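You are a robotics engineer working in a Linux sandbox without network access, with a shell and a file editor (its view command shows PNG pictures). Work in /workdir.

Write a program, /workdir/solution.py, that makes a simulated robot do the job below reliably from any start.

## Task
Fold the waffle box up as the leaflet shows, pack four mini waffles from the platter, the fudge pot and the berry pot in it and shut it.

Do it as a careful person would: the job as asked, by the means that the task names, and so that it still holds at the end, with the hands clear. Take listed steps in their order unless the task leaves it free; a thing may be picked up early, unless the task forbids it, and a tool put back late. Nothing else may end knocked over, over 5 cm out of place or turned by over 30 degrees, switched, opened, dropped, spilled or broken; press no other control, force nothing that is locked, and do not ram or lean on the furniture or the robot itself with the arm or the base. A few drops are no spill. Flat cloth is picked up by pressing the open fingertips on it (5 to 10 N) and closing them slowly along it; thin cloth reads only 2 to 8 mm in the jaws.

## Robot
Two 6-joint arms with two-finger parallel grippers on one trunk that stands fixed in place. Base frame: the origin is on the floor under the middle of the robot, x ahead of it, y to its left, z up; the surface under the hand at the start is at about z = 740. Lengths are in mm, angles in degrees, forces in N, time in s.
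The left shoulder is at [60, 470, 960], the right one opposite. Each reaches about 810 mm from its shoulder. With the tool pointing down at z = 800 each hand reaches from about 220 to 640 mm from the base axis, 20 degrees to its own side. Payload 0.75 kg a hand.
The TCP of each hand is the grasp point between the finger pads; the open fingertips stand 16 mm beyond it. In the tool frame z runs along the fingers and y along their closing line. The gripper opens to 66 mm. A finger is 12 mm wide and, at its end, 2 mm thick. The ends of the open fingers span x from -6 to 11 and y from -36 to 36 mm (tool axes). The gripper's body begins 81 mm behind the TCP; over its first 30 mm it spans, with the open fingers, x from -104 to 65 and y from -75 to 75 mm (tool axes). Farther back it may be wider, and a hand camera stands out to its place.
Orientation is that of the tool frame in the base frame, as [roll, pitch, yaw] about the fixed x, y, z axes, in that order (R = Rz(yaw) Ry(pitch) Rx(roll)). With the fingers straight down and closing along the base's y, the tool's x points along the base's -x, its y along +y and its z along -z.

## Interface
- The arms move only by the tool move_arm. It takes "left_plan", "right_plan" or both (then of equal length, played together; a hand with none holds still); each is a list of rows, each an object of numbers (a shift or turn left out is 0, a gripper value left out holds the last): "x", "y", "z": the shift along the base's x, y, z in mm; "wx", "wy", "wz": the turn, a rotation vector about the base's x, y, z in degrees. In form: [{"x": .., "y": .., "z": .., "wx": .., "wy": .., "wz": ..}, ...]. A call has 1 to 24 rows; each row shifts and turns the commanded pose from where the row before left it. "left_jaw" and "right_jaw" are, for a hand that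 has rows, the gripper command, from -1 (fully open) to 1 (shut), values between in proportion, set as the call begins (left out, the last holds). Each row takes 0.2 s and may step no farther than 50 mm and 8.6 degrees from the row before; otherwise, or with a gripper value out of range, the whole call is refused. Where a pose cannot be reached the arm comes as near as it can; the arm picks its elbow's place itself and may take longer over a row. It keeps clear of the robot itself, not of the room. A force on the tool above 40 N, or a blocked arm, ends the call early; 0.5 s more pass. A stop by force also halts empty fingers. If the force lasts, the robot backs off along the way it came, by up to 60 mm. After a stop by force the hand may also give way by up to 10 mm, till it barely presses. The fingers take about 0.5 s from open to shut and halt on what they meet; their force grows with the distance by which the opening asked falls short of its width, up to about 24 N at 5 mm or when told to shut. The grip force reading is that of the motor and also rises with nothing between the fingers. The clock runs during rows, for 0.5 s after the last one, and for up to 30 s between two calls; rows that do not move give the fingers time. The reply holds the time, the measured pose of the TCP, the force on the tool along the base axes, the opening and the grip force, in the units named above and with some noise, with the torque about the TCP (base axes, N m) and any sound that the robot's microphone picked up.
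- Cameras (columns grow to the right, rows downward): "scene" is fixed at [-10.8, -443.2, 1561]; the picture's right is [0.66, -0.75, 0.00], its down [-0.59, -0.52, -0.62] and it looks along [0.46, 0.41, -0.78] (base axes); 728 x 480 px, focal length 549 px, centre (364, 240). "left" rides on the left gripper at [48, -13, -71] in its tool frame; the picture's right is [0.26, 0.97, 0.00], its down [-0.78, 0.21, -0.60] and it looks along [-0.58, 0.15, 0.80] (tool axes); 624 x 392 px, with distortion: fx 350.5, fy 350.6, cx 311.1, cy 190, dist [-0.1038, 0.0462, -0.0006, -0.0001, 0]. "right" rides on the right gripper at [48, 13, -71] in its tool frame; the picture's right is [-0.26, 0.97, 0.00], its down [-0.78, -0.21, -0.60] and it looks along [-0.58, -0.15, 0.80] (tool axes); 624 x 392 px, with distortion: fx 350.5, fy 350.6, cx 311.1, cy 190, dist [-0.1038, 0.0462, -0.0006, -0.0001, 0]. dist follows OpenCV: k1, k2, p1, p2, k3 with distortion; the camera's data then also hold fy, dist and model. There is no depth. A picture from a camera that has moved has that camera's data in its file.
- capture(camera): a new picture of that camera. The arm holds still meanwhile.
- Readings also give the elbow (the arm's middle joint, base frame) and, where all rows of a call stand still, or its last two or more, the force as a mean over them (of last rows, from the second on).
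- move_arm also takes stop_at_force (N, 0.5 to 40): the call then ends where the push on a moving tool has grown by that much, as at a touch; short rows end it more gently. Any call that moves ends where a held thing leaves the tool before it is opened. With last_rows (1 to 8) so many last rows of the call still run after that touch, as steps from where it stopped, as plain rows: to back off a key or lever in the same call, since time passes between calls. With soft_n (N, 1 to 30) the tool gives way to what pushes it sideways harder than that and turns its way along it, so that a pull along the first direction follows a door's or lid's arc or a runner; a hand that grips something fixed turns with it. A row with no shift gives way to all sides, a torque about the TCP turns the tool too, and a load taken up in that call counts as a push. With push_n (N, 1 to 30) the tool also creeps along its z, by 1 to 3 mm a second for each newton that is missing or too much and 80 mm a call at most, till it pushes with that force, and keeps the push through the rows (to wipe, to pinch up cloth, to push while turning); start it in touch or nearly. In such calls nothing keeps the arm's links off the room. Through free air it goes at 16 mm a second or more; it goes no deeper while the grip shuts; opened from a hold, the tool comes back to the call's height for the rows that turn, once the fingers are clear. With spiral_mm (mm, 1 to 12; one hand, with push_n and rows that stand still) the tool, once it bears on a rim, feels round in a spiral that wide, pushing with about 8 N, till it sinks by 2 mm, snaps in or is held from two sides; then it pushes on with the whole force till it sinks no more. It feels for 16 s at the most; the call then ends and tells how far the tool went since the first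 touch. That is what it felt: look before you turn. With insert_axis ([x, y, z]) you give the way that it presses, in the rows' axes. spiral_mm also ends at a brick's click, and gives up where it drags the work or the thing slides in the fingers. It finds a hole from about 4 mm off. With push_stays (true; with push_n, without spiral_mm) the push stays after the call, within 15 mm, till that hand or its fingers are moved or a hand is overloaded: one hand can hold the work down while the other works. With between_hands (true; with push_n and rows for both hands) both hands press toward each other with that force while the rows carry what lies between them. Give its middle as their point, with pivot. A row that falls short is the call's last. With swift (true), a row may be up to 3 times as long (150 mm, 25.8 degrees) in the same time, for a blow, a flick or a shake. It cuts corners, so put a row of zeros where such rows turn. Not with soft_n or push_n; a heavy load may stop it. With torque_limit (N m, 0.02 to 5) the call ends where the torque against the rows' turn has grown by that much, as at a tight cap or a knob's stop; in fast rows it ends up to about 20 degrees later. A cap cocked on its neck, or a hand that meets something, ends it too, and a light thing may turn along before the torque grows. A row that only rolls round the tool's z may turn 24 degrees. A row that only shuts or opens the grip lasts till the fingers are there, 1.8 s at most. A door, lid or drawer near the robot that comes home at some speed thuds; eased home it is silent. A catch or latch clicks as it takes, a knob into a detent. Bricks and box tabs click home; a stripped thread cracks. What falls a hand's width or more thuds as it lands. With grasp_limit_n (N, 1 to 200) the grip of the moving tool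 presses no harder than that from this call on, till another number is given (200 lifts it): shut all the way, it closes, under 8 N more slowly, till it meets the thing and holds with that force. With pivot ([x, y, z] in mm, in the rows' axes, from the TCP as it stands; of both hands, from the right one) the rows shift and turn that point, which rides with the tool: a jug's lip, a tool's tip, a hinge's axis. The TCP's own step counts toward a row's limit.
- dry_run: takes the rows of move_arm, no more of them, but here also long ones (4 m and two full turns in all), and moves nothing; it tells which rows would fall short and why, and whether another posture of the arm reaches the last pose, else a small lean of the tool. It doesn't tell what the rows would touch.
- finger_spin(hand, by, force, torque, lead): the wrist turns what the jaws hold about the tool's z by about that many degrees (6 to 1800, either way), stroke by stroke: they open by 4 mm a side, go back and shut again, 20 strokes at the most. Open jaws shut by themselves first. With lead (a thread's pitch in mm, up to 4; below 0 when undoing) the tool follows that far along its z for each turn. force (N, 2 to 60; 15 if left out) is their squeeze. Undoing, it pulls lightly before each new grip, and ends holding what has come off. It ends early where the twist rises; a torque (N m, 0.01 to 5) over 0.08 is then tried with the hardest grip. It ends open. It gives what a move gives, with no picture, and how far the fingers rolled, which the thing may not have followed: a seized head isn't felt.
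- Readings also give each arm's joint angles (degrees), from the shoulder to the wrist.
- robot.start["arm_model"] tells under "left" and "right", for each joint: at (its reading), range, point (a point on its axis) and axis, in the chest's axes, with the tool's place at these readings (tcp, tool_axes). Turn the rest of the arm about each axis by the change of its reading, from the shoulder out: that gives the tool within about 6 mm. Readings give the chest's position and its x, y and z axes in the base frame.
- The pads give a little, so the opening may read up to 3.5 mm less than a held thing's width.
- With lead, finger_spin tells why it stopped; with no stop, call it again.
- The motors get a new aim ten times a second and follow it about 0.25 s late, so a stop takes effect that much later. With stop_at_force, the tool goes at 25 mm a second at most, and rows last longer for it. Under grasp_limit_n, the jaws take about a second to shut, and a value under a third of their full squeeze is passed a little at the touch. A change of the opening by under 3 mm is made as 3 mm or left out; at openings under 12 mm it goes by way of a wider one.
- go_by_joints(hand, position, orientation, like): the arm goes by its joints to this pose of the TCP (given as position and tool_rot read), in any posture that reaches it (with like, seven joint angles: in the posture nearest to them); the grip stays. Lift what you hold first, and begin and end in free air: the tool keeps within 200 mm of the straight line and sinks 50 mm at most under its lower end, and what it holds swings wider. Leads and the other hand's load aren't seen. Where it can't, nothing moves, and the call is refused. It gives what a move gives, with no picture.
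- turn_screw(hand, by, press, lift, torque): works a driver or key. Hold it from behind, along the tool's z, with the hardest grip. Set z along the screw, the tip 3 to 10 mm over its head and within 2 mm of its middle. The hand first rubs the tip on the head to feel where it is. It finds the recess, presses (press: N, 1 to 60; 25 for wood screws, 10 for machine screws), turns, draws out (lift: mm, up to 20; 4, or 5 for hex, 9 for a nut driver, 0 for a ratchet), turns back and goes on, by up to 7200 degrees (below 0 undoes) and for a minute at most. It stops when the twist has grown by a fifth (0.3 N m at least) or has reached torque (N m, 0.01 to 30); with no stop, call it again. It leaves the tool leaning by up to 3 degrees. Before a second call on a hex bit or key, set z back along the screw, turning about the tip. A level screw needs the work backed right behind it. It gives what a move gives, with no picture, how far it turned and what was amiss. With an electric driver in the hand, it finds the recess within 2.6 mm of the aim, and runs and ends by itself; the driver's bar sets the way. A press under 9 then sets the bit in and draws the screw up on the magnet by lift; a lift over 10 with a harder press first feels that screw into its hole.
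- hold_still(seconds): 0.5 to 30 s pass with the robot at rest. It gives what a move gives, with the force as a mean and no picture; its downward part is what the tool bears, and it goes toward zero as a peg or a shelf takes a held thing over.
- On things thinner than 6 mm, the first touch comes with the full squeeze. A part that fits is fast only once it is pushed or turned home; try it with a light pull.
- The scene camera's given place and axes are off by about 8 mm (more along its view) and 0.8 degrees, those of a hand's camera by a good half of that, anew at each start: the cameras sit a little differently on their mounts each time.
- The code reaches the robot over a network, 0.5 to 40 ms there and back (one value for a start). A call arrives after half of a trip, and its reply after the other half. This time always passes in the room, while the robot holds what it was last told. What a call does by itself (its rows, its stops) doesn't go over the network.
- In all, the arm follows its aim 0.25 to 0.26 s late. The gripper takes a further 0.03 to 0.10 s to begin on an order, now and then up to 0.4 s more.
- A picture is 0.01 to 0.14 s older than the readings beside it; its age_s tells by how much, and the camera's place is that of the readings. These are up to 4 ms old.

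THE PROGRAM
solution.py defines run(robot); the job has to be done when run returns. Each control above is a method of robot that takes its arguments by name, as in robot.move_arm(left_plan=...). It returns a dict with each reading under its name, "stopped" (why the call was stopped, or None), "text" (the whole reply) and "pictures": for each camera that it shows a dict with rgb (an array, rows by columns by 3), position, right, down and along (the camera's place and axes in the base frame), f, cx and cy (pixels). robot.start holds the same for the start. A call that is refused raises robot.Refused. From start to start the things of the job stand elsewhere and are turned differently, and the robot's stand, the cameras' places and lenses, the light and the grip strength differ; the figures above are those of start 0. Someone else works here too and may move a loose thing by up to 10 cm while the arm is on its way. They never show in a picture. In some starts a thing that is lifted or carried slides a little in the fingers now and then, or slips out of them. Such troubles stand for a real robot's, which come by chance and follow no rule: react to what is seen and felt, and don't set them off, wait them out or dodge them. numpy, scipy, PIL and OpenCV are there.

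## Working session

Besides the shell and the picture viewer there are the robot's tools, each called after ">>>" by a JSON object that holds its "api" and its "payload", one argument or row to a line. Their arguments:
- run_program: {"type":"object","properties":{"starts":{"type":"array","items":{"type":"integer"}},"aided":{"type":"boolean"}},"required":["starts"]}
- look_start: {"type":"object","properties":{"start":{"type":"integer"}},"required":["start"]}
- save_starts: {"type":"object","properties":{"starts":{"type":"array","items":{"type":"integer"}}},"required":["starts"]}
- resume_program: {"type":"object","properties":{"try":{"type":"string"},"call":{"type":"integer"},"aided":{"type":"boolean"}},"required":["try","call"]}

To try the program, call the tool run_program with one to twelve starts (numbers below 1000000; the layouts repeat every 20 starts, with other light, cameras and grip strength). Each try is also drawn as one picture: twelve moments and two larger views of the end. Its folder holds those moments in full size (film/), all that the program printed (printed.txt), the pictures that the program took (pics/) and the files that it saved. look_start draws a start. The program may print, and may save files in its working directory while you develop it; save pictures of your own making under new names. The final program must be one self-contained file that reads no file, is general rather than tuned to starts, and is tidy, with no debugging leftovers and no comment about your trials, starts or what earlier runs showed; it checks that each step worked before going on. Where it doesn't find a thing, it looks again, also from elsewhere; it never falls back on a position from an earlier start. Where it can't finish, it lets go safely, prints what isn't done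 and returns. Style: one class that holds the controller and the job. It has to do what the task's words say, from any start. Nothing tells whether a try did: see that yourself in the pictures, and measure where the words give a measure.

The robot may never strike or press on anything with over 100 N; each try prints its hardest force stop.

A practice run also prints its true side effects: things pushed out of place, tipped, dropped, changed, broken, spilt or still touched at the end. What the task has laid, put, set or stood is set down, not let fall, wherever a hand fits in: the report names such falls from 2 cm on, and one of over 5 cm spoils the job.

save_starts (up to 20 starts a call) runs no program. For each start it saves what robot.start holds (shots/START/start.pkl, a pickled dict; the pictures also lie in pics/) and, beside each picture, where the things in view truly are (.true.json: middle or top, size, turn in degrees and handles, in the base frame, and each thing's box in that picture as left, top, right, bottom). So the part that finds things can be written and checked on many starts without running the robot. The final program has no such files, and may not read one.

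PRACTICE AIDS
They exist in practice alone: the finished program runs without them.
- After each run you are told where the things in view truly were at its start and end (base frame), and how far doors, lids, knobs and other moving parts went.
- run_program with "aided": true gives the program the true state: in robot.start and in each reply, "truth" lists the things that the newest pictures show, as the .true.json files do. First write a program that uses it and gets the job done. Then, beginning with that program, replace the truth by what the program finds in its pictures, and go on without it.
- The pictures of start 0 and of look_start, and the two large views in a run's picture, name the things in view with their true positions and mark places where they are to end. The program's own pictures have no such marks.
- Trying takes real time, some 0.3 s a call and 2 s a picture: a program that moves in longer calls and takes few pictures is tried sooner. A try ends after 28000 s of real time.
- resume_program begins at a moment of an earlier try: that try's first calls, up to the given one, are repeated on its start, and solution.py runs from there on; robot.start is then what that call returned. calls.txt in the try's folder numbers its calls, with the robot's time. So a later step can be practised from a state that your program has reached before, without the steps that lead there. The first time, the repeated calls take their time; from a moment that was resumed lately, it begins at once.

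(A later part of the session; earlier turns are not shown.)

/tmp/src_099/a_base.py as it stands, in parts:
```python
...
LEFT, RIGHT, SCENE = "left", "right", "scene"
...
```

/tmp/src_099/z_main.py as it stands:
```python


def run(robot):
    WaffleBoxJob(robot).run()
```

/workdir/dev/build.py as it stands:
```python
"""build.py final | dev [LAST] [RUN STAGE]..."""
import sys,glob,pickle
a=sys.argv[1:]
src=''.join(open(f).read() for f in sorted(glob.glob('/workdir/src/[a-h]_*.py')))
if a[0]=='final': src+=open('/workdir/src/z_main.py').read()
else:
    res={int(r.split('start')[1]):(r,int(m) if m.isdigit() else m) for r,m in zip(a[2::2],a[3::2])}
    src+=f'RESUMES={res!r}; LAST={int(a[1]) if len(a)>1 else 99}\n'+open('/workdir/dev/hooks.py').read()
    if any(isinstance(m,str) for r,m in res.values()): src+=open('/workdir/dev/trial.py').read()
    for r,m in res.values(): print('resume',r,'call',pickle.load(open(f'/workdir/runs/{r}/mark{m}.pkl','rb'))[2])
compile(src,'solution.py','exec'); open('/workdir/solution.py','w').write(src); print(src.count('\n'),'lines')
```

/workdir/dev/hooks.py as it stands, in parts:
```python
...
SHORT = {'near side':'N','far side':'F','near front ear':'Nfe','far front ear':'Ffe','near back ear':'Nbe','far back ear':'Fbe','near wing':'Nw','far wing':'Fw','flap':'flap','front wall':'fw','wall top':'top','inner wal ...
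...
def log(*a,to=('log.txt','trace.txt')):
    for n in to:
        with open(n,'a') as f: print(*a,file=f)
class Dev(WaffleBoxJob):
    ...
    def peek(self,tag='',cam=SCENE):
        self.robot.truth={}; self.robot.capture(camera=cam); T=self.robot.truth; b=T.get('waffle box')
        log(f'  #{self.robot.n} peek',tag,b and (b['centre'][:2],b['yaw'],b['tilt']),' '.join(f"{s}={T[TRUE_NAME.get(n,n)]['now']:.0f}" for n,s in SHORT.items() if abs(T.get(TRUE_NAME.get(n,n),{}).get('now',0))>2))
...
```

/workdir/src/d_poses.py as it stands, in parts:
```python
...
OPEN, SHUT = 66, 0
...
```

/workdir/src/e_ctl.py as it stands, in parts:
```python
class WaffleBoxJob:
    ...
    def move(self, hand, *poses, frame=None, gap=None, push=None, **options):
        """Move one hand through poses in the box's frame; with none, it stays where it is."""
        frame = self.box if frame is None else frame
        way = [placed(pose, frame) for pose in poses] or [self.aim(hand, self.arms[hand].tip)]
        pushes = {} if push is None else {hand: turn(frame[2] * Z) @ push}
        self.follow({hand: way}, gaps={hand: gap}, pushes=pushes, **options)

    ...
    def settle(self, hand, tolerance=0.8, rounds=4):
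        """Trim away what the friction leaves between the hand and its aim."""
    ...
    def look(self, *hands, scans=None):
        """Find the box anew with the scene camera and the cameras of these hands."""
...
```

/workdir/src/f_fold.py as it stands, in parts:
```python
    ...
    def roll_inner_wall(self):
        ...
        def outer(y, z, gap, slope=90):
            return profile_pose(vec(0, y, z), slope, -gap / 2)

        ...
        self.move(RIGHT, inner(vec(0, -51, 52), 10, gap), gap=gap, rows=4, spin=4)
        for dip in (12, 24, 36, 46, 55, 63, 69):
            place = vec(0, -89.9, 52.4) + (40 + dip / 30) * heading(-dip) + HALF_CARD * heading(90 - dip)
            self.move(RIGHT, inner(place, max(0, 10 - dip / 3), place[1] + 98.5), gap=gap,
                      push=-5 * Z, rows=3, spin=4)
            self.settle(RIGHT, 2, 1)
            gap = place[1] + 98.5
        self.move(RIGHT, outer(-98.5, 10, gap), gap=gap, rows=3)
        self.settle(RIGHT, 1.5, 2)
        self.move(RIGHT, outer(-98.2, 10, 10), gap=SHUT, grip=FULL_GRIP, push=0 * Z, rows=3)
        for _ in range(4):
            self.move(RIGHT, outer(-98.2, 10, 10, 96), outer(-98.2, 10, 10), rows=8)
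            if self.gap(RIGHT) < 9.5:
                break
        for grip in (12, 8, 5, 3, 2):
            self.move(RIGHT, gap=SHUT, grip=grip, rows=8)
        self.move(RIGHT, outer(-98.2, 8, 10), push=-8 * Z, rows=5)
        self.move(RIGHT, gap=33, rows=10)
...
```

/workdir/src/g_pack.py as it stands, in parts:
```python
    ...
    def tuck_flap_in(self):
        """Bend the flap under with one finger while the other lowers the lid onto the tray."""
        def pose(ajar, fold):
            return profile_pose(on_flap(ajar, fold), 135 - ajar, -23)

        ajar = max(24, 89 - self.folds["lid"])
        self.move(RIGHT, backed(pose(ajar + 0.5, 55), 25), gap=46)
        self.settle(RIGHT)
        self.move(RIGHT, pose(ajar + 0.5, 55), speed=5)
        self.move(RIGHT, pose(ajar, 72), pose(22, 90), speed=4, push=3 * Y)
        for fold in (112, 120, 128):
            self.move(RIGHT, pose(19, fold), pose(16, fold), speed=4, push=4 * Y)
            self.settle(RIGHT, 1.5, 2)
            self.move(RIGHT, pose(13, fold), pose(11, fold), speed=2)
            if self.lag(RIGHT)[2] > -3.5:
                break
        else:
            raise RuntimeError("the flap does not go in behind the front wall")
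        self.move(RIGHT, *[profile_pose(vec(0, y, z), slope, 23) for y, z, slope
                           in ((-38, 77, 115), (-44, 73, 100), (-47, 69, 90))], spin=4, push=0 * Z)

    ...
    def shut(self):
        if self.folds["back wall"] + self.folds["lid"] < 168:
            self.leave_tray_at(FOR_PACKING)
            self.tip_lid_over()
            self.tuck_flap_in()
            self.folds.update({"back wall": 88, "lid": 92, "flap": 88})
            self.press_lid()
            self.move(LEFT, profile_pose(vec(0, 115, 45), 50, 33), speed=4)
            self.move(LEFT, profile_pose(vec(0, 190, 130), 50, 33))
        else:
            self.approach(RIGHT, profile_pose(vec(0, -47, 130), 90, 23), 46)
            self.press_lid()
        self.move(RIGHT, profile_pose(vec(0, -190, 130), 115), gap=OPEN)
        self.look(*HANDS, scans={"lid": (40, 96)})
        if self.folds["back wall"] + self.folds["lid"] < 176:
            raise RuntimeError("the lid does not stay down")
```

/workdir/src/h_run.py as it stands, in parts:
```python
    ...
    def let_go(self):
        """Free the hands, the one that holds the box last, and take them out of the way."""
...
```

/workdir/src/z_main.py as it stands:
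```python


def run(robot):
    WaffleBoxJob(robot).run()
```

>>> {"api": "resume_program", "payload": {
  "try": "099_start10",
  "call": 694,
  "aided": true
}}

```text
start 10: the program ran to its end; ended at 1357 s after 43 calls; force stops 0; side effects: none; picture: runs/101_start10/film.png
truly, at the start (base frame, mm): waffle box middle [459.0, 1.0, 741.0], turned 1.0 degrees; mini waffle middle [436.0, -268.0, 758.0], turned -99.0 degrees; waffle box inside top [459.0, 2.0, 743.0], turned 1.0 degrees; mini waffle middle [340.0, -340.0, 758.0], turned -100.0 degrees; mini waffle middle [351.0, -257.0, 758.0], turned -95.0 degrees; mini waffle middle [425.0, -351.0, 758.0], turned -94.0 degrees; fudge pot middle [521.0, -279.0, 764.0], turned -88.0 degrees; berry pot middle [511.0, -362.0, 764.0], turned -108.0 degrees; waffle box left side middle [342.0, -2.0, 741.0], turned to 0.0 degrees (shut 90.0, open 0.0); waffle box left front ear middle [345.0, -124.0, 741.0], turned to -0.0 degrees (shut 90.0, open 0.0); waffle box left back ear middle [340.0, 120.0, 741.0], turned to 0.0 degrees (shut 90.0, open 0.0); waffle box front wall middle [462.0, -122.0, 741.0], turned to -0.0 degrees (shut 90.0, open 0.0); waffle box wall top middle [463.0, -151.0, 741.0], turned to -0.0 degrees (shut 90.0, open 0.0); platter middle [430.0, -309.0, 744.0], turned -97.0 degrees; waffle box back wall middle [457.0, 123.0, 741.0], turned to -0.0 degrees (shut 90.0, open 0.0); waffle box inner wall middle [463.0, -179.0, 741.0], turned to 0.0 degrees (shut 90.0, open 0.0)
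truly, at the end (base frame, mm): waffle box wall top middle [375.0, -116.0, 793.0], turned to 86.1 degrees (shut 90.0, open 0.0); waffle box front wall middle [375.0, -119.0, 767.0], turned to 89.5 degrees (shut 90.0, open 0.0); waffle box back wall middle [365.0, 75.0, 767.0], turned to 87.5 degrees (shut 90.0, open 0.0); waffle box inner wall middle [375.0, -112.0, 768.0], turned to 93.0 degrees (shut 90.0, open 0.0); waffle box lid flap middle [375.0, -107.0, 771.0], turned to 87.1 degrees (shut 90.0, open 0.0); platter middle [430.0, -309.0, 744.0], turned -97.0 degrees; waffle box lid middle [370.0, -15.0, 792.0], turned to 92.6 degrees (shut 90.0, open 0.0); waffle box right lid wing middle [457.0, -14.0, 772.0], turned to 89.0 degrees (shut 90.0, open 0.0); waffle box left lid wing middle [282.0, -23.0, 772.0], turned to 88.9 degrees (shut 90.0, open 0.0); waffle box right side middle [462.0, -17.0, 767.0], turned to 89.5 degrees (shut 90.0, open 0.0); waffle box left side middle [279.0, -27.0, 767.0], turned to 90.5 degrees (shut 90.0, open 0.0)
truly, parts that move: waffle box left side turns from 90 (shut) to 0 (open) degrees: 0 at the start, 0 to 144.6 on the way, 90.5 at the end; waffle box left front ear turns from 90 (shut) to 0 (open) degrees: -0 at the start, -19.4 to 146 on the way, 89.6 at the end; waffle box left back ear turns from 90 (shut) to 0 (open) degrees: 0 at the start, -19.8 to 146.8 on the way, 89.5 at the end; waffle box front wall turns from 90 (shut) to 0 (open) degrees: -0 at the start, -0.2 to 90.4 on the way, 89.5 at the end; waffle box wall top turns from 90 (shut) to 0 (open) degrees: -0 at the start, -0 to 98.2 on the way, 86.1 at the end; waffle box back wall turns from 90 (shut) to 0 (open) degrees: -0 at the start, -1.2 to 90.5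 on the way, 87.5 at the end; waffle box inner wall turns from 90 (shut) to 0 (open) degrees: 0 at the start, -1.4 to 108 on the way, 93 at the end; waffle box lid flap turns from 90 (shut) to 0 (open) degrees: 0 at the start, -29 to 105.7 on the way, 87.1 at the end
```

```bash
cd /workdir; for d in $(ls -d runs/10[01]*); do echo "== $d"; cut -c1-170 $d/trace.txt | sed 's/roll_inner_wall://' | tail -42; done
```

```text
== runs/100_start4
    #311 1277 r -0.1,-138.8,84.0 -0.0,-198.5,56.1 g 65.9 0 F 1,1,2 lag 0,-1,-2
    #312 1279 r -1.4,-105.0,86.2 -1.2,-164.8,58.8 g 65.8 0 F -2,-5,0 lag 1,0,1
    #313 1279 r -1.0,-62.4,72.1 -1.1,-122.2,44.7 g 65.8 0 F -3,-6,2 lag 1,3,2
    #314 1279 r -0.9,-54.0,51.2 -0.7,-113.9,23.7 g 65.9 0 F -1,-4,4 lag 1,2,1
    #315 1282 r -0.4,-53.4,49.5 -0.3,-103.7,41.0 g 51.0 0 F -2,-5,2 lag 0,2,2
    #316 1285 r -0.3,-51.4,42.0 -0.1,-102.2,37.4 g 51.0 0 F -2,-6,4 lag 0,3,3
    #317 1287 r -0.3,-50.5,43.0 -0.5,-101.3,38.2 g 51.0 0 F 4,6,-0 lag 0,2,2
    #318 1285 r -0.5,-53.9,35.2 -0.5,-101.9,33.7 g 48.0 0 F -2,-6,6 lag 0,3,2
    #319 1287 r -0.2,-52.0,34.6 -0.0,-100.2,33.5 g 48.2 1 F -2,-7,5 lag 0,1,2
    #320 1285 r -0.2,-53.4,28.5 0.0,-101.4,28.7 g 48.0 0 F -2,-5,5 lag 0,0,1
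    #321 1285 r -0.3,-58.6,23.7 -0.1,-100.0,24.1 g 41.4 3 F -1,0,6 lag 0,0,-0
    #322 1285 r 0.4,-61.6,16.4 0.5,-101.4,16.5 g 39.8 1 F -1,-1,4 lag -0,-0,3
    #323 1287 r 0.1,-62.2,16.7 0.1,-102.2,16.9 g 40.0 1 F 3,8,-2 lag -0,1,2
    #324 1285 r -0.1,-67.3,16.2 0.0,-100.1,16.2 g 32.8 2 F 3,7,2 lag 0,-0,-1
    #325 1285 r 0.0,-72.2,15.3 0.1,-99.8,15.4 g 27.6 3 F 2,4,4 lag -0,0,-2
  #326 STOP stopped in row 3 (right hand): the held thing left the tool; the commanded pose 
    #328 1289 r 0.6,-76.0,14.3 0.6,-99.2,14.5 g 23.2 25 F -6,-13,17 lag -1,2,-4
    #329 1290 r 0.7,-75.8,14.3 0.7,-98.9,14.5 g 23.1 26 F -7,-18,24 lag -1,1,-4
    #330 1290 r 1.4,-75.0,14.0 1.4,-98.0,14.0 g 23.0 25 F -7,-18,34 lag -1,1,-4
    #331 1291 r 1.3,-79.2,14.6 1.4,-98.2,14.3 g 19.0 28 F -3,-5,8 lag -1,-5,-4
    #332 1293 r 1.5,-89.7,14.0 g 8.3 33 F -4,-10,11 lag -1,1,-4
  #333 HEARD click, click
    #333 1297 r 1.5,-89.6,14.0 g 8.5 14 F -4,-9,8 lag -2,1,-4
    #334 1297 r 1.6,-89.3,13.9 g 9.0 8 F -3,-7,8 lag -2,1,-4
    #335 1297 r 1.5,-89.3,13.9 g 9.0 7 F -3,-9,8 lag -2,1,-4
    #336 1297 r 1.4,-89.2,13.0 1.5,-98.4,13.1 g 9.2 4 F -2,-7,6 lag -1,1,-3
    #337 1297 r 1.4,-89.1,12.8 1.4,-98.3,12.9 g 9.2 4 F -3,-7,6 lag -1,1,-3
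    #338 1298 r 0.4,-89.6,3.6 0.4,-99.0,3.6 g 9.4 3 F 1,2,6 lag -0,1,4
    #339 1299 r 0.4,-77.6,3.7 0.3,-110.8,3.7 g 33.2 0 F -1,-2,0 lag -0,1,4
    #340 1300 r -1.7,-73.6,79.0 -1.6,-106.8,79.0 g 33.2 0 F -1,-0,-3 lag 2,-1,1
    #341 1305 r -34.3,-87.7,62.7 31.6,-87.6,62.6 g 65.9 0 F 1,-0,1 lag 1,-2,-1
    #342 1306 r -31.3,-91.0,59.1 34.6,-91.0,59.0 g 65.9 0 F 3,6,-3 lag -2,1,3
    #343 1306 r -32.3,-90.9,60.6 33.6,-91.0,60.7 g 65.9 0 F 1,1,-3 lag -1,1,1
    #344 1306 r -32.0,-89.0,64.4 33.9,-88.7,64.7 g 65.9 0 F 3,6,-2 lag -1,-1,-3
    #345 1306 r -34.1,-88.4,63.2 31.8,-88.2,63.4 g 65.9 0 F 1,1,1 lag 1,-2,-1
    #346 1307 r -34.9,-89.2,57.9 31.0,-88.9,58.1 g 65.9 0 F 0,-1,2 lag 2,-1,-1
    #347 1308 r -35.0,-89.7,55.1 30.9,-89.6,54.8 g 65.9 0 F 1,2,18 lag 2,-0,0
    #348 lift_off:1077 r -34.2,-89.5,56.4 31.7,-89.1,56.5 g 65.9 0 F 1,1,-3 lag 1,-1,-1
    #349 lift_off:1078 r -34.0,-90.6,99.9 31.9,-90.3,100.0 g 65.9 0 F -0,1,-3 lag 1,0,0
    #350 lift_off:1077 l -31.6,51.9,6.2 34.2,51.8,6.2 g 65.8 0 F 0,0,-3 lag -0,-2,1
    #351 lift_off:1078 l -31.3,48.2,95.6 34.5,48.6,95.5 g 65.8 0 F 1,-0,-3 lag -1,1,2
  #352 peek end ([360.0, 54.0], -8.0, 0) N=89 F=89 Nfe=90 Ffe=90 fw=89 top=87 in=92
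== runs/101_start10
clock 07:26:23
    #695 tuck_flap_in:1560 r -3.4,-55.0,160.4 -3.2,-98.8,146.9 g 45.9 0 F -4,-3,-0 lag 3,-3,2
  #696 peek  ([371.0, -25.0], 3.0, 0) N=91 F=90 Nbe=90 Fbe=90 Nw=90 Fw=90 flap=61 top=86 bw=90 lid=63
    #697 tuck_flap_in:1561 r -0.5,-56.9,160.9 -0.5,-100.8,147.6 g 45.9 0 F 1,1,-2 lag 1,-1,1
  #698 peek  ([371.0, -25.0], 3.0, 0) N=91 F=90 Nbe=90 Fbe=90 Nw=90 Fw=90 flap=61 top=86 bw=90 lid=63
    #699 tuck_flap_in:1561 r 0.3,-57.6,163.6 0.0,-101.5,150.1 g 45.9 0 F 3,4,-2 lag -0,-0,-1
  #700 peek  ([371.0, -25.0], 3.0, 0) N=91 F=90 Nbe=90 Fbe=90 Nw=90 Fw=90 flap=61 top=86 bw=90 lid=63
    #701 tuck_flap_in:1561 r 0.6,-57.3,162.0 0.2,-101.2,148.5 g 45.9 0 F 0,1,2 lag -0,-0,0
  #702 peek  ([371.0, -25.0], 3.0, 0) N=91 F=90 Nbe=90 Fbe=90 Nw=90 Fw=90 flap=61 top=86 bw=90 lid=63
    #703 tuck_flap_in:1562 r 2.0,-49.5,138.0 1.9,-93.4,124.7 g 45.9 0 F -0,0,2 lag -2,-1,0
  #704 peek  ([371.0, -25.0], 3.0, 0) Nbe=90 Fbe=90 Nw=90 Fw=90 flap=61 fw=90 top=86 in=93 bw=90 lid=64
    #705 tuck_flap_in:1563 r 1.2,-41.3,113.0 1.0,-83.7,94.8 g 46.2 1 F 0,-1,3 lag -1,-3,-3
  #706 peek  ([371.0, -24.0], 3.0, 0) Nfe=90 Ffe=90 Nbe=89 Fbe=89 flap=80 fw=90 top=86 in=93 bw=85 lid=74
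    #707 tuck_flap_in:1565 r 1.4,-34.4,95.5 1.5,-75.2,72.9 g 46.6 1 F 0,-2,3 lag -1,-3,-2
  #708 peek  ([371.0, -23.0], 4.0, 0) Nfe=90 Ffe=90 Nbe=89 Fbe=89 flap=106 fw=90 top=86 in=93 bw=86 lid=79
    #709 tuck_flap_in:1566 r 1.3,-38.2,92.7 0.8,-78.6,70.2 g 46.2 0 F 6,1,-2 lag -1,1,1
  #710 peek  ([371.0, -22.0], 3.0, 0) Nfe=90 Ffe=90 Nbe=89 Fbe=89 flap=98 fw=90 top=86 in=93 bw=86 lid=80
    #711 tuck_flap_in:1566 r 1.1,-38.0,94.0 0.6,-78.8,71.5 g 46.6 1 F 1,-4,-2 lag -1,1,-1
  #712 peek  ([371.0, -22.0], 3.0, 0) Nfe=90 Ffe=90 Nbe=89 Fbe=89 flap=98 fw=90 top=86 in=93 bw=86 lid=80
    #713 tuck_flap_in:1567 r 0.6,-37.8,83.8 0.6,-76.3,57.6 g 46.6 2 F 1,-3,2 lag -1,-2,-2
  #714 peek  ([371.0, -21.0], 3.0, 0) Nfe=90 Ffe=90 Nbe=89 Fbe=89 flap=104 fw=90 top=86 in=93 bw=87 lid=84
    #715 tuck_flap_in:1572 r -1.3,-43.7,70.8 -1.0,-89.9,70.5 g 46.2 0 F -3,-2,2 lag 1,-3,-2
  #716 peek  ([370.0, -22.0], 3.0, 0) Nfe=90 Ffe=90 Nbe=90 Fbe=89 flap=91 fw=89 top=86 in=93 bw=87 lid=86
    #717 press_lid:1576 r -1.2,-43.8,70.8 -1.0,-90.0,70.6 g 46.2 1 F -3,-1,2 lag 1,-3,-2
  #718 peek  ([370.0, -22.0], 3.0, 0) Nfe=90 Ffe=90 Nbe=90 Fbe=89 flap=91 fw=89 top=86 in=93 bw=87 lid=86
    #719 press_lid:1577 r -0.9,-44.6,54.2 -0.8,-90.5,54.2 g 45.9 0 F 1,1,2 lag 1,-2,-0
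  #720 peek  ([370.0, -22.0], 3.0, 0) Nfe=90 Ffe=90 Nbe=90 Fbe=89 flap=87 fw=89 top=86 in=93 bw=88 lid=92
    #721 press_lid:1578 r -0.6,-44.7,53.8 -0.5,-90.6,53.9 g 45.9 0 F 2,2,9 lag 1,-2,0
  #722 peek  ([370.0, -22.0], 3.0, 0) Nfe=90 Ffe=90 Nbe=90 Fbe=89 flap=87 fw=89 top=86 in=93 bw=88 lid=92
    #724 lift_off:1077 r 0.2,-43.5,56.0 0.1,-89.4,55.8 g 45.9 0 F 1,2,-2 lag -0,-4,-2
  #725 peek  ([370.0, -22.0], 3.0, 0) Nfe=90 Ffe=90 Nbe=90 Fbe=89 flap=87 fw=90 top=86 in=93 bw=88 lid=93
    #726 lift_off:1078 r 1.0,-45.6,112.8 0.8,-91.5,113.1 g 45.9 0 F 1,1,-2 lag -1,-1,1
  #727 peek  ([370.0, -22.0], 3.0, 0) Nfe=90 Ffe=90 Nbe=90 Fbe=89 flap=87 fw=90 top=86 in=93 bw=88 lid=93
    #728 trial:1797 l -0.8,114.0,42.8 -0.9,63.6,84.6 g 65.5 0 F 3,-3,-4 lag 1,1,3
  #729 peek  ([370.0, -22.0], 3.0, 0) Nfe=90 Ffe=90 Nbe=90 Fbe=89 flap=87 fw=90 top=86 in=93 bw=88 lid=93
    #730 trial:1798 l 1.9,188.7,129.5 2.1,138.5,171.7 g 65.5 0 F 4,-3,-1 lag -2,1,1
  #731 peek  ([370.0, -22.0], 3.0, 0) F=90 Nfe=90 Ffe=90 Nw=89 Fw=89 flap=87 fw=90 top=86 in=93 lid=93
    #732 trial:1799 r 2.9,-159.3,143.6 3.0,-219.2,116.2 g 65.9 0 F 4,1,-2 lag -3,-1,0
  #733 peek  ([370.0, -22.0], 3.0, 0) Nfe=90 Ffe=90 Nbe=90 Fbe=89 flap=87 fw=90 top=86 in=93 bw=88
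  #736 t1356 look lr (368 -26 3) d(-2.2 -4.2 -0.0|0) flap=87/88 bw=88/88 lid=93/90 239:6 
  #737 peek end None N=90 F=90 Nw=89 Fw=89 flap=87 fw=90 top=86 in=93 bw=88 lid=93
```

```bash
cd /workdir && python3 - <<'EOF'
def sub(f,a,b,n=1):
    s=open(f).read(); assert s.count(a)>=1,(f,a); open(f,'w').write(s.replace(a,b,n))
sub('src/g_pack.py','for fold in (112, 120, 128):','for fold in (118, 126, 134):')
sub('src/f_fold.py','''        self.settle(RIGHT, 1.5, 2)
        self.move(RIGHT, outer(-98.2, 10, 10), gap=SHUT''','''        self.move(RIGHT, outer(-98.2, 10, 10), gap=SHUT''')
EOF
cat > dev/trial.py <<'EOF'
def trial(job):
    job.let_go()
    job.peek('free')
    job.look(scans={"back wall": (0, 92), "lid": (-15, 96)})
    job.trace=True
    job.shut()
EOF
python3 dev/build.py dev 99 099_start10 n694
```

```text
resume 099_start10 call 694
1794 lines
```

>>> {"api": "resume_program", "payload": {
  "try": "099_start10",
  "call": 694,
  "aided": true
}}

```text
start 10: the program ran to its end; ended at 1402 s after 97 calls; force stops 0; side effects: none; picture: runs/102_start10/film.png
truly, at the start (base frame, mm): waffle box middle [459.0, 1.0, 741.0], turned 1.0 degrees; mini waffle middle [436.0, -268.0, 758.0], turned -99.0 degrees; waffle box inside top [459.0, 2.0, 743.0], turned 1.0 degrees; mini waffle middle [340.0, -340.0, 758.0], turned -100.0 degrees; mini waffle middle [351.0, -257.0, 758.0], turned -95.0 degrees; mini waffle middle [425.0, -351.0, 758.0], turned -94.0 degrees; fudge pot middle [521.0, -279.0, 764.0], turned -88.0 degrees; berry pot middle [511.0, -362.0, 764.0], turned -108.0 degrees; waffle box left side middle [342.0, -2.0, 741.0], turned to 0.0 degrees (shut 90.0, open 0.0); waffle box left front ear middle [345.0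, -124.0, 741.0], turned to -0.0 degrees (shut 90.0, open 0.0); waffle box left back ear middle [340.0, 120.0, 741.0], turned to 0.0 degrees (shut 90.0, open 0.0); waffle box front wall middle [462.0, -122.0, 741.0], turned to -0.0 degrees (shut 90.0, open 0.0); waffle box wall top middle [463.0, -151.0, 741.0], turned to -0.0 degrees (shut 90.0, open 0.0); platter middle [430.0, -309.0, 744.0], turned -97.0 degrees; waffle box back wall middle [457.0, 123.0, 741.0], turned to -0.0 degrees (shut 90.0, open 0.0); waffle box inner wall middle [463.0, -179.0, 741.0], turned to 0.0 degrees (shut 90.0, open 0.0)
truly, at the end (base frame, mm): waffle box wall top middle [378.0, -121.0, 793.0], turned to 86.2 degrees (shut 90.0, open 0.0); waffle box front wall middle [378.0, -124.0, 767.0], turned to 89.4 degrees (shut 90.0, open 0.0); waffle box inner wall middle [378.0, -117.0, 768.0], turned to 93.0 degrees (shut 90.0, open 0.0); waffle box back wall middle [366.0, 70.0, 767.0], turned to 87.5 degrees (shut 90.0, open 0.0); waffle box lid flap middle [378.0, -112.0, 771.0], turned to 87.2 degrees (shut 90.0, open 0.0); platter middle [430.0, -309.0, 744.0], turned -97.0 degrees; waffle box lid middle [372.0, -20.0, 792.0], turned to 92.5 degrees (shut 90.0, open 0.0); waffle box right lid wing middle [459.0, -18.0, 772.0], turned to 89.2 degrees (shut 90.0, open 0.0); waffle box left lid wing middle [285.0, -29.0, 772.0], turned to 89.0 degrees (shut 90.0, open 0.0); waffle box right side middle [464.0, -22.0, 767.0], turned to 89.4 degrees (shut 90.0, open 0.0); waffle box left side middle [281.0, -33.0, 767.0], turned to 90.5 degrees (shut 90.0, open 0.0)
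truly, parts that move: waffle box left side turns from 90 (shut) to 0 (open) degrees: 0 at the start, 0 to 90.6 on the way, 90.5 at the end; waffle box left front ear turns from 90 (shut) to 0 (open) degrees: -0 at the start, -0 to -0 on the way, -0 at the end; waffle box left back ear turns from 90 (shut) to 0 (open) degrees: 0 at the start, 0 to 0 on the way, 0 at the end; waffle box front wall turns from 90 (shut) to 0 (open) degrees: -0 at the start, -0 to 89.5 on the way, 89.4 at the end; waffle box wall top turns from 90 (shut) to 0 (open) degrees: -0 at the start, -0 to 86.2 on the way, 86.2 at the end; waffle box back wall turns from 90 (shut) to 0 (open) degrees: -0 at the start, -0 to 90.5 on the way, 87.5 at the end; waffle box inner wall turns from 90 (shut) to 0 (open) degrees: 0 at the start, 0 to 93.1 on the way, 93 at the end; waffle box lid turns from 90 (shut) to 0 (open) degrees: 62.8 at the start, 35.4 to 92.5 on the way, 92.5 at the end
```

```bash
cd /workdir; cat > dev/tr.sh <<'EOF'
#!/bin/bash
# compact trace: tr.sh RUN [pattern to drop]
cut -c1-190 runs/$1/trace.txt | sed -E 's/ (N|F|Nfe|Ffe|Nbe|Fbe|fw|top|in)=(8[5-9]|9[0-5])//g; s/^ +//' | awk '/peek/{sub(/^#[0-9]+ peek +/,""); printf "  => %s", $0; next} {printf "\n%s", $0} END{print ""}' | grep -v "${2:-zzzz}"
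EOF
chmod +x dev/tr.sh; dev/tr.sh 102_start10 'lambda\|park'
```

```text
clock 07:30:17
#706 t1314 look  (370 -32 3) d(-1.2 -6.1 0.1|0) lid=35/39 216:4 
#707 approach:1003 r 0.4,-121.2,150.2 0.5,-175.2,112.4 g 65.9 0 F -3,-3,0 lag -0,-2,-1  => ([371.0, -26.0], 3.0, 0) Fw=90 flap=61
#710 t1317 look r (369 -29 3) d(-2.1 -3.4 0.3|0) 264:8 
#711 tip_lid_over:1529 r -1.0,-120.8,26.8 g 0.0 15 F -4,1,3 lag 1,-1,-2  => ([371.0, -26.0], 3.0, 0) bw=47
#713 tip_lid_over:1530 r -0.8,-99.0,24.8 g 0.0 16 F -2,-2,2 lag 1,-2,0  => ([371.0, -26.0], 3.0, 0) bw=47
#715 tip_lid_over:1531 r -0.5,-99.0,24.0 g 0.0 16 F -2,-1,1 lag 1,-2,1  => ([371.0, -26.0], 3.0, 0) bw=47
#717 tip_lid_over:1531 r -1.0,-100.0,23.7 g 0.0 16 F 2,1,-3 lag 1,-1,1  => ([371.0, -26.0], 3.0, 0) bw=47
#719 tip_lid_over:1531 r 0.9,-100.7,25.9 g 0.0 16 F 3,2,-4 lag -1,0,-1  => ([371.0, -26.0], 3.0, 0) bw=47
#721 tip_lid_over:1531 r -0.1,-99.5,25.5 g 0.0 16 F 0,-0,-2 lag 0,-1,-1  => ([371.0, -26.0], 3.0, 0) bw=47
#723 tip_lid_over:1532 l 2.7,429.8,189.6 2.6,379.6,231.6 g 65.5 0 F -1,0,1 lag -3,1,-2  => ([371.0, -26.0], 3.0, 0) bw=47
#725 tip_lid_over:1541 l -1.2,150.2,23.7 -1.1,127.5,85.1 g 65.5 0 F -2,2,1 lag 1,-0,1  => ([371.0, -26.0], 3.0, 0) Nw=90 Fw=90 bw=55 lid=36
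#727 tip_lid_over:1542 l 0.2,105.4,32.3 0.7,82.6,93.7 g 65.5 0 F 0,2,-4 lag -0,-2,1  => ([371.0, -26.0], 3.0, 0) Nw=90 Fw=90 bw=79 lid=43
#729 tip_lid_over:1543 l 0.3,100.2,33.3 1.0,68.9,91.3 g 65.9 1 F -1,1,-4 lag -1,-2,2  => ([371.0, -26.0], 3.0, 0) Nw=90 Fw=90 bw=87 lid=43
#731 tip_lid_over:1544 l 0.9,100.4,33.2 1.7,49.5,75.1 g 65.9 0 F -2,3,1 lag -1,-2,2  => ([371.0, -26.0], 3.0, 0) Nw=90 Fw=90 flap=61 bw=90 lid=65
#733 tip_lid_over:1545 l 0.7,99.8,33.8 1.5,49.2,75.4 g 65.5 0 F 2,0,-2 lag -1,-2,2  => ([371.0, -26.0], 3.0, 0) Nw=90 Fw=90 flap=61 bw=90 lid=65
#735 tip_lid_over:1545 l 1.5,96.9,35.9 0.9,46.6,78.4 g 65.9 1 F 4,-2,-2 lag -1,1,-1  => ([371.0, -27.0], 3.0, 0) Nw=90 Fw=90 flap=61 bw=90 lid=62
#737 tip_lid_over:1545 l 1.0,96.9,36.7 0.7,47.0,79.1 g 65.5 0 F 4,-4,-2 lag -1,1,-2  => ([371.0, -27.0], 3.0, 0) Nw=90 Fw=90 flap=61 bw=90 lid=62
#739 tip_lid_over:1545 l 0.5,98.3,35.9 -0.0,47.9,78.3 g 65.9 0 F -1,2,3 lag -0,-0,-1  => ([371.0, -27.0], 3.0, 0) Nw=90 Fw=90 flap=61 bw=90 lid=62
#741 tip_lid_over:1546 r -0.0,-168.8,130.5 g 0.0 16 F -0,1,-3 lag 0,-1,-1  => ([371.0, -27.0], 3.0, 0) Nw=90 Fw=90 flap=61 bw=90 lid=62
#743 tip_lid_over:1547 r -1.2,-141.3,149.9 -1.4,-195.5,112.4 g 65.9 0 F 1,-0,-2 lag 1,-2,-1  => ([371.0, -27.0], 3.0, 0) Nw=90 Fw=90 flap=61 bw=90 lid=62
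#746 t1342 look r (369 -30 3) d(-1.7 -3.3 -0.2|0) lid=62/61 166:4 
#747 tuck_flap_in:1559 r -2.2,-52.3,164.7 -2.1,-96.2,151.3 g 45.9 0 F -3,-2,-2 lag 2,-5,-1  => ([371.0, -27.0], 3.0, 0) Nw=90 Fw=90 flap=61 bw=90 lid=62
#749 tuck_flap_in:1560 r -0.5,-54.6,164.7 -0.5,-98.6,151.7 g 45.9 0 F 3,2,-2 lag 0,-2,-1  => ([371.0, -27.0], 3.0, 0) Nw=90 Fw=90 flap=61 bw=90 lid=62
#751 tuck_flap_in:1560 r 2.0,-57.7,163.1 1.6,-101.7,150.1 g 45.9 0 F 4,3,-1 lag -2,1,0  => ([371.0, -27.0], 3.0, 0) Nw=90 Fw=90 flap=61 bw=90 lid=62
#753 tuck_flap_in:1560 r -1.6,-57.0,161.0 -2.1,-101.0,147.9 g 45.9 0 F 4,3,-0 lag 2,-0,2  => ([371.0, -27.0], 3.0, 0) Nw=90 Fw=90 flap=61 bw=90 lid=62
#755 tuck_flap_in:1560 r -1.8,-54.9,164.9 -2.3,-98.9,151.6 g 45.9 0 F -1,0,-2 lag 2,-2,-1  => ([371.0, -27.0], 3.0, 0) Nw=90 Fw=90 flap=61 bw=90 lid=62
#757 tuck_flap_in:1561 r -1.6,-47.8,139.0 -1.7,-91.7,125.7 g 45.9 0 F -0,-1,2 lag 2,-2,0  => ([371.0, -27.0], 3.0, 0) Nw=90 Fw=90 flap=61 bw=90 lid=62
#759 tuck_flap_in:1562 r -1.6,-39.5,112.2 -1.4,-81.9,94.0 g 46.2 0 F -1,-2,3 lag 2,-5,-2  => ([371.0, -27.0], 3.0, 0) Nw=90 Fw=90 flap=92 bw=88 lid=70
#761 tuck_flap_in:1564 r 0.4,-30.4,94.9 0.4,-71.1,72.3 g 46.6 2 F -0,-3,3 lag -0,-3,-1  => ([373.0, -27.0], 4.0, 0) Nw=89 Fw=90 flap=119 bw=86 lid=79
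#763 tuck_flap_in:1565 r 1.1,-34.4,91.8 0.6,-74.8,69.4 g 46.2 1 F 5,0,-2 lag -1,1,2  => ([373.0, -27.0], 4.0, 0) Nw=89 Fw=90 flap=112 bw=86 lid=80
#765 tuck_flap_in:1565 r 1.0,-33.3,94.1 0.7,-74.1,71.5 g 46.6 1 F 1,-1,-2 lag -1,-0,-0  => ([373.0, -27.0], 4.0, 0) Nw=89 Fw=90 flap=113 bw=86 lid=79
#767 tuck_flap_in:1566 r 0.6,-34.4,83.9 0.5,-72.9,57.7 g 46.6 1 F 1,-3,2 lag -1,-2,-2  => ([373.0, -26.0], 4.0, 0) Nw=89 Fw=89 flap=118 bw=87 lid=83
#769 tuck_flap_in:1571 r -0.7,-43.2,70.2 -0.7,-89.4,70.0 g 46.2 0 F -3,-2,2 lag 1,-4,-1  => ([373.0, -27.0], 4.0, 0) Nw=89 Fw=89 flap=92 bw=88 lid=85
#771 press_lid:1575 r -0.7,-43.2,70.2 -0.7,-89.4,70.1 g 46.2 1 F -3,-2,1 lag 1,-4,-1  => ([373.0, -27.0], 4.0, 0) Nw=89 Fw=89 flap=92 bw=88 lid=85
#773 press_lid:1576 r -0.5,-43.7,55.5 -0.4,-89.6,55.6 g 45.9 1 F 0,1,3 lag 0,-3,-2  => ([373.0, -27.0], 4.0, 0) Nw=89 Fw=89 flap=88 bw=88 lid=91
#775 press_lid:1577 r -1.0,-44.9,54.0 -0.8,-90.4,54.2 g 45.5 0 F 1,2,9 lag 1,-2,-0  => ([373.0, -27.0], 4.0, 0) Nw=89 Fw=89 flap=88 bw=88 lid=92
#778 lift_off:1077 r -0.9,-43.4,55.0 -1.0,-89.3,55.0 g 45.9 0 F -1,-1,-2 lag 1,-4,-1  => ([372.0, -27.0], 4.0, 0) Nw=89 Fw=89 flap=87 bw=88 lid=92
#780 lift_off:1078 r -0.0,-46.2,111.8 -0.5,-92.1,112.0 g 45.9 0 F 0,1,-2 lag 0,-1,2  => ([372.0, -27.0], 4.0, 0) Nw=89 Fw=89 flap=87 bw=88 lid=92
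#782 shut:1591 l 1.1,113.1,45.0 0.2,62.7,86.9 g 65.5 0 F 3,-4,-4 lag -1,2,0  => ([372.0, -27.0], 4.0, 0) Nw=89 Fw=89 flap=87 bw=88 lid=92
#784 shut:1592 l 2.7,188.2,130.2 2.9,137.9,172.1 g 65.5 0 F 4,-3,-2 lag -3,2,0  => ([372.0, -27.0], 4.0, 0) Nw=89 Fw=89 flap=87 bw=88 lid=92
#786 shut:1596 r 1.2,-158.4,143.7 1.2,-218.3,116.1 g 65.9 0 F 4,2,-0 lag -1,-2,0  => ([372.0, -27.0], 4.0, 0) Nw=89 Fw=89 flap=87 bw=88 lid=92
#790 t1401 look lr (371 -31 3) d(-1.3 -4.3 -0.8|0) flap=87/88 bw=88/88 lid=92/89 262:15   => end None Nw=89 Fw=89 flap=87 bw=88 lid=92
```

```bash
cd /workdir && sed -i 's/self.folds\["back wall"\] + self.folds\["lid"\] < 176/self.folds["back wall"] + self.folds["lid"] < 174/' src/g_pack.py && for d in runs/099_start*; do echo $d $(grep -oE 'held\([^)]*\) g[0-9]+|pick [wp].* False [0-9.]+' $d/log.txt | sed 's/held//'); done; for s in 8 10 11 14 15; do grep -A1 'in box' runs/099_start$s/log.txt | tail -1; done; for d in runs/099_start*; do echo $d $(grep -E '^== ' $d/log.txt | awk '{print $4}' | tr '\n' ' '); done
```

```text
runs/099_start1
runs/099_start10 (-2 1 1|0) g46 (2 0 2|0) g46 (0 -0 2|1) g46 (2 -1 1|0) g46 (2 0 3|1) g42 (1 -1 4|0) g42
runs/099_start11 (0 -2 2|0) g46 (1 -2 2|0) g46 (1 -2 1|0) g46 (1 -2 4|0) g46 (4 -2 5|1) g42 (3 -2 4|0) g43
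runs/099_start14 (1 -1 4|0) g46 (-3 -1 2|0) g43 (-0 -0 5|0) g46 (-0 -1 2|0) g45 (-2 -1 1|1) g42 (2 -1 5|0) g42
runs/099_start15 (-1 -3 1|0) g43 (-0 -3 2|0) g46 (1 -3 2|0) g43 (2 -4 4|1) g46 (2 -4 1|0) g43 (4 -3 5|1) g42
runs/099_start16
runs/099_start3 (1 -2 4|0) g46 (1 -2 2|0) g46 (2 -3 1|0) g46 (2 -2 4|0) g46 (2 -3 4|0) g42 (1 -2 0|1) g44
runs/099_start4
runs/099_start6 (-1 -0 1|1) g42 (1 0 2|0) g43 pick w(63 -237|3) az 8 h 8.0 False 65.9 (1 0 4|1) g46 (3 1 3|0) g44 (2 0 5|0) g42 (0 -0 3|0) g42
runs/099_start7
runs/099_start8 (2 -1 2|0) g43 (1 -1 1|0) g45 (1 -1 -0|1) g43 (0 -1 1|0) g46 pick p(172 -215|-3) az 10 h 8.0 False 65.9 (4 -2 4|0) g42 (2 -1 3|0) g42
runs/099_start9
      true m(55 34 13|0 0) m(53 -33 13|0 0) m(-50 36 13|0 0) m(-52 -33 13|-1 0) f(4 -34 19|-5 0) b(6 35 19|-21 0)
      true m(51 35 13|0 0) m(54 -33 13|0 0) m(-52 35 13|0 0) m(-50 -32 13|0 0) f(4 -32 19|-10 0) b(-1 38 19|-28 0)
      true m(52 33 13|0 0) m(54 -34 13|-1 0) m(-50 34 13|-1 0) m(-51 -33 13|-1 0) f(3 -34 19|-9 0) b(3 35 19|-29 0)
      true m(52 36 13|-1 0) m(50 -33 13|-1 0) m(-51 36 13|-1 0) m(-52 -32 13|-1 0) f(-1 -33 19|12 0) b(4 34 19|-10 0)
      true m(52 35 13|0 0) m(51 -34 13|0 0) m(-50 34 13|0 0) m(-50 -34 13|0 0) f(1 -35 19|-7 0) b(3 35 19|-27 0)
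runs/099_start1 t4 t66 t255 t416 t481 t535 t641 t702 t766 t821 t881
runs/099_start10 t3 t65 t227 t391 t456 t508 t661 t720 t784 t840 t902 t961 t1027 t1066 t1270
runs/099_start11 t4 t65 t246 t408 t474 t528 t654 t712 t774 t829 t890 t948 t1015 t1053 t1258
runs/099_start14 t4 t67 t232 t397 t461 t516 t621 t686 t750 t807 t869 t926 t993 t1032 t1244 end
runs/099_start15 t3 t64 t244 t403 t468 t522 t675 t736 t800 t970 t1035 t1093 t1163 t1204 t1419
runs/099_start16 t4 t65 t268
runs/099_start3 t4 t66 t245 t408 t474 t526 t631 t690 t754 t810 t872 t929 t995 t1033 t1254
runs/099_start4 t3 t66 t251 t415 t481 t536 t640
runs/099_start6 t3 t66 t269 t452 t518 t573 t706 t767 t832 t888 t949 t1008 t1073 t1112 t1353
runs/099_start7 t4 t66 t251 t409 t474 t529 t655 t713 t777 t834 t896
runs/099_start8 t3 t65 t289 t475 t541 t594 t719 t781 t842 t899 t960 t1279 t1347 t1387 t1621
runs/099_start9 t4 t66 t307 t466 t532 t588 t716
```

```bash
cd /workdir && python3 dev/build.py dev && cat > dev/sum.sh <<'EOF'
#!/bin/bash
# summary of a multi-start run: sum.sh RUN
for d in runs/$1_start*; do
  echo "--- $d $(grep -E '^== ' $d/log.txt | tail -1 | cut -c1-40) | $(tail -1 $d/log.txt | sed -E 's/.*peek end//' | cut -c1-110)"
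  grep -E 'ERR|STOP|SHORT|REFUSED|GAVE|Error' $d/log.txt | grep -v 'held thing left' | cut -c1-170 | head -${2:-6}
done
EOF
chmod +x dev/sum.sh
```

```text
1788 lines
```

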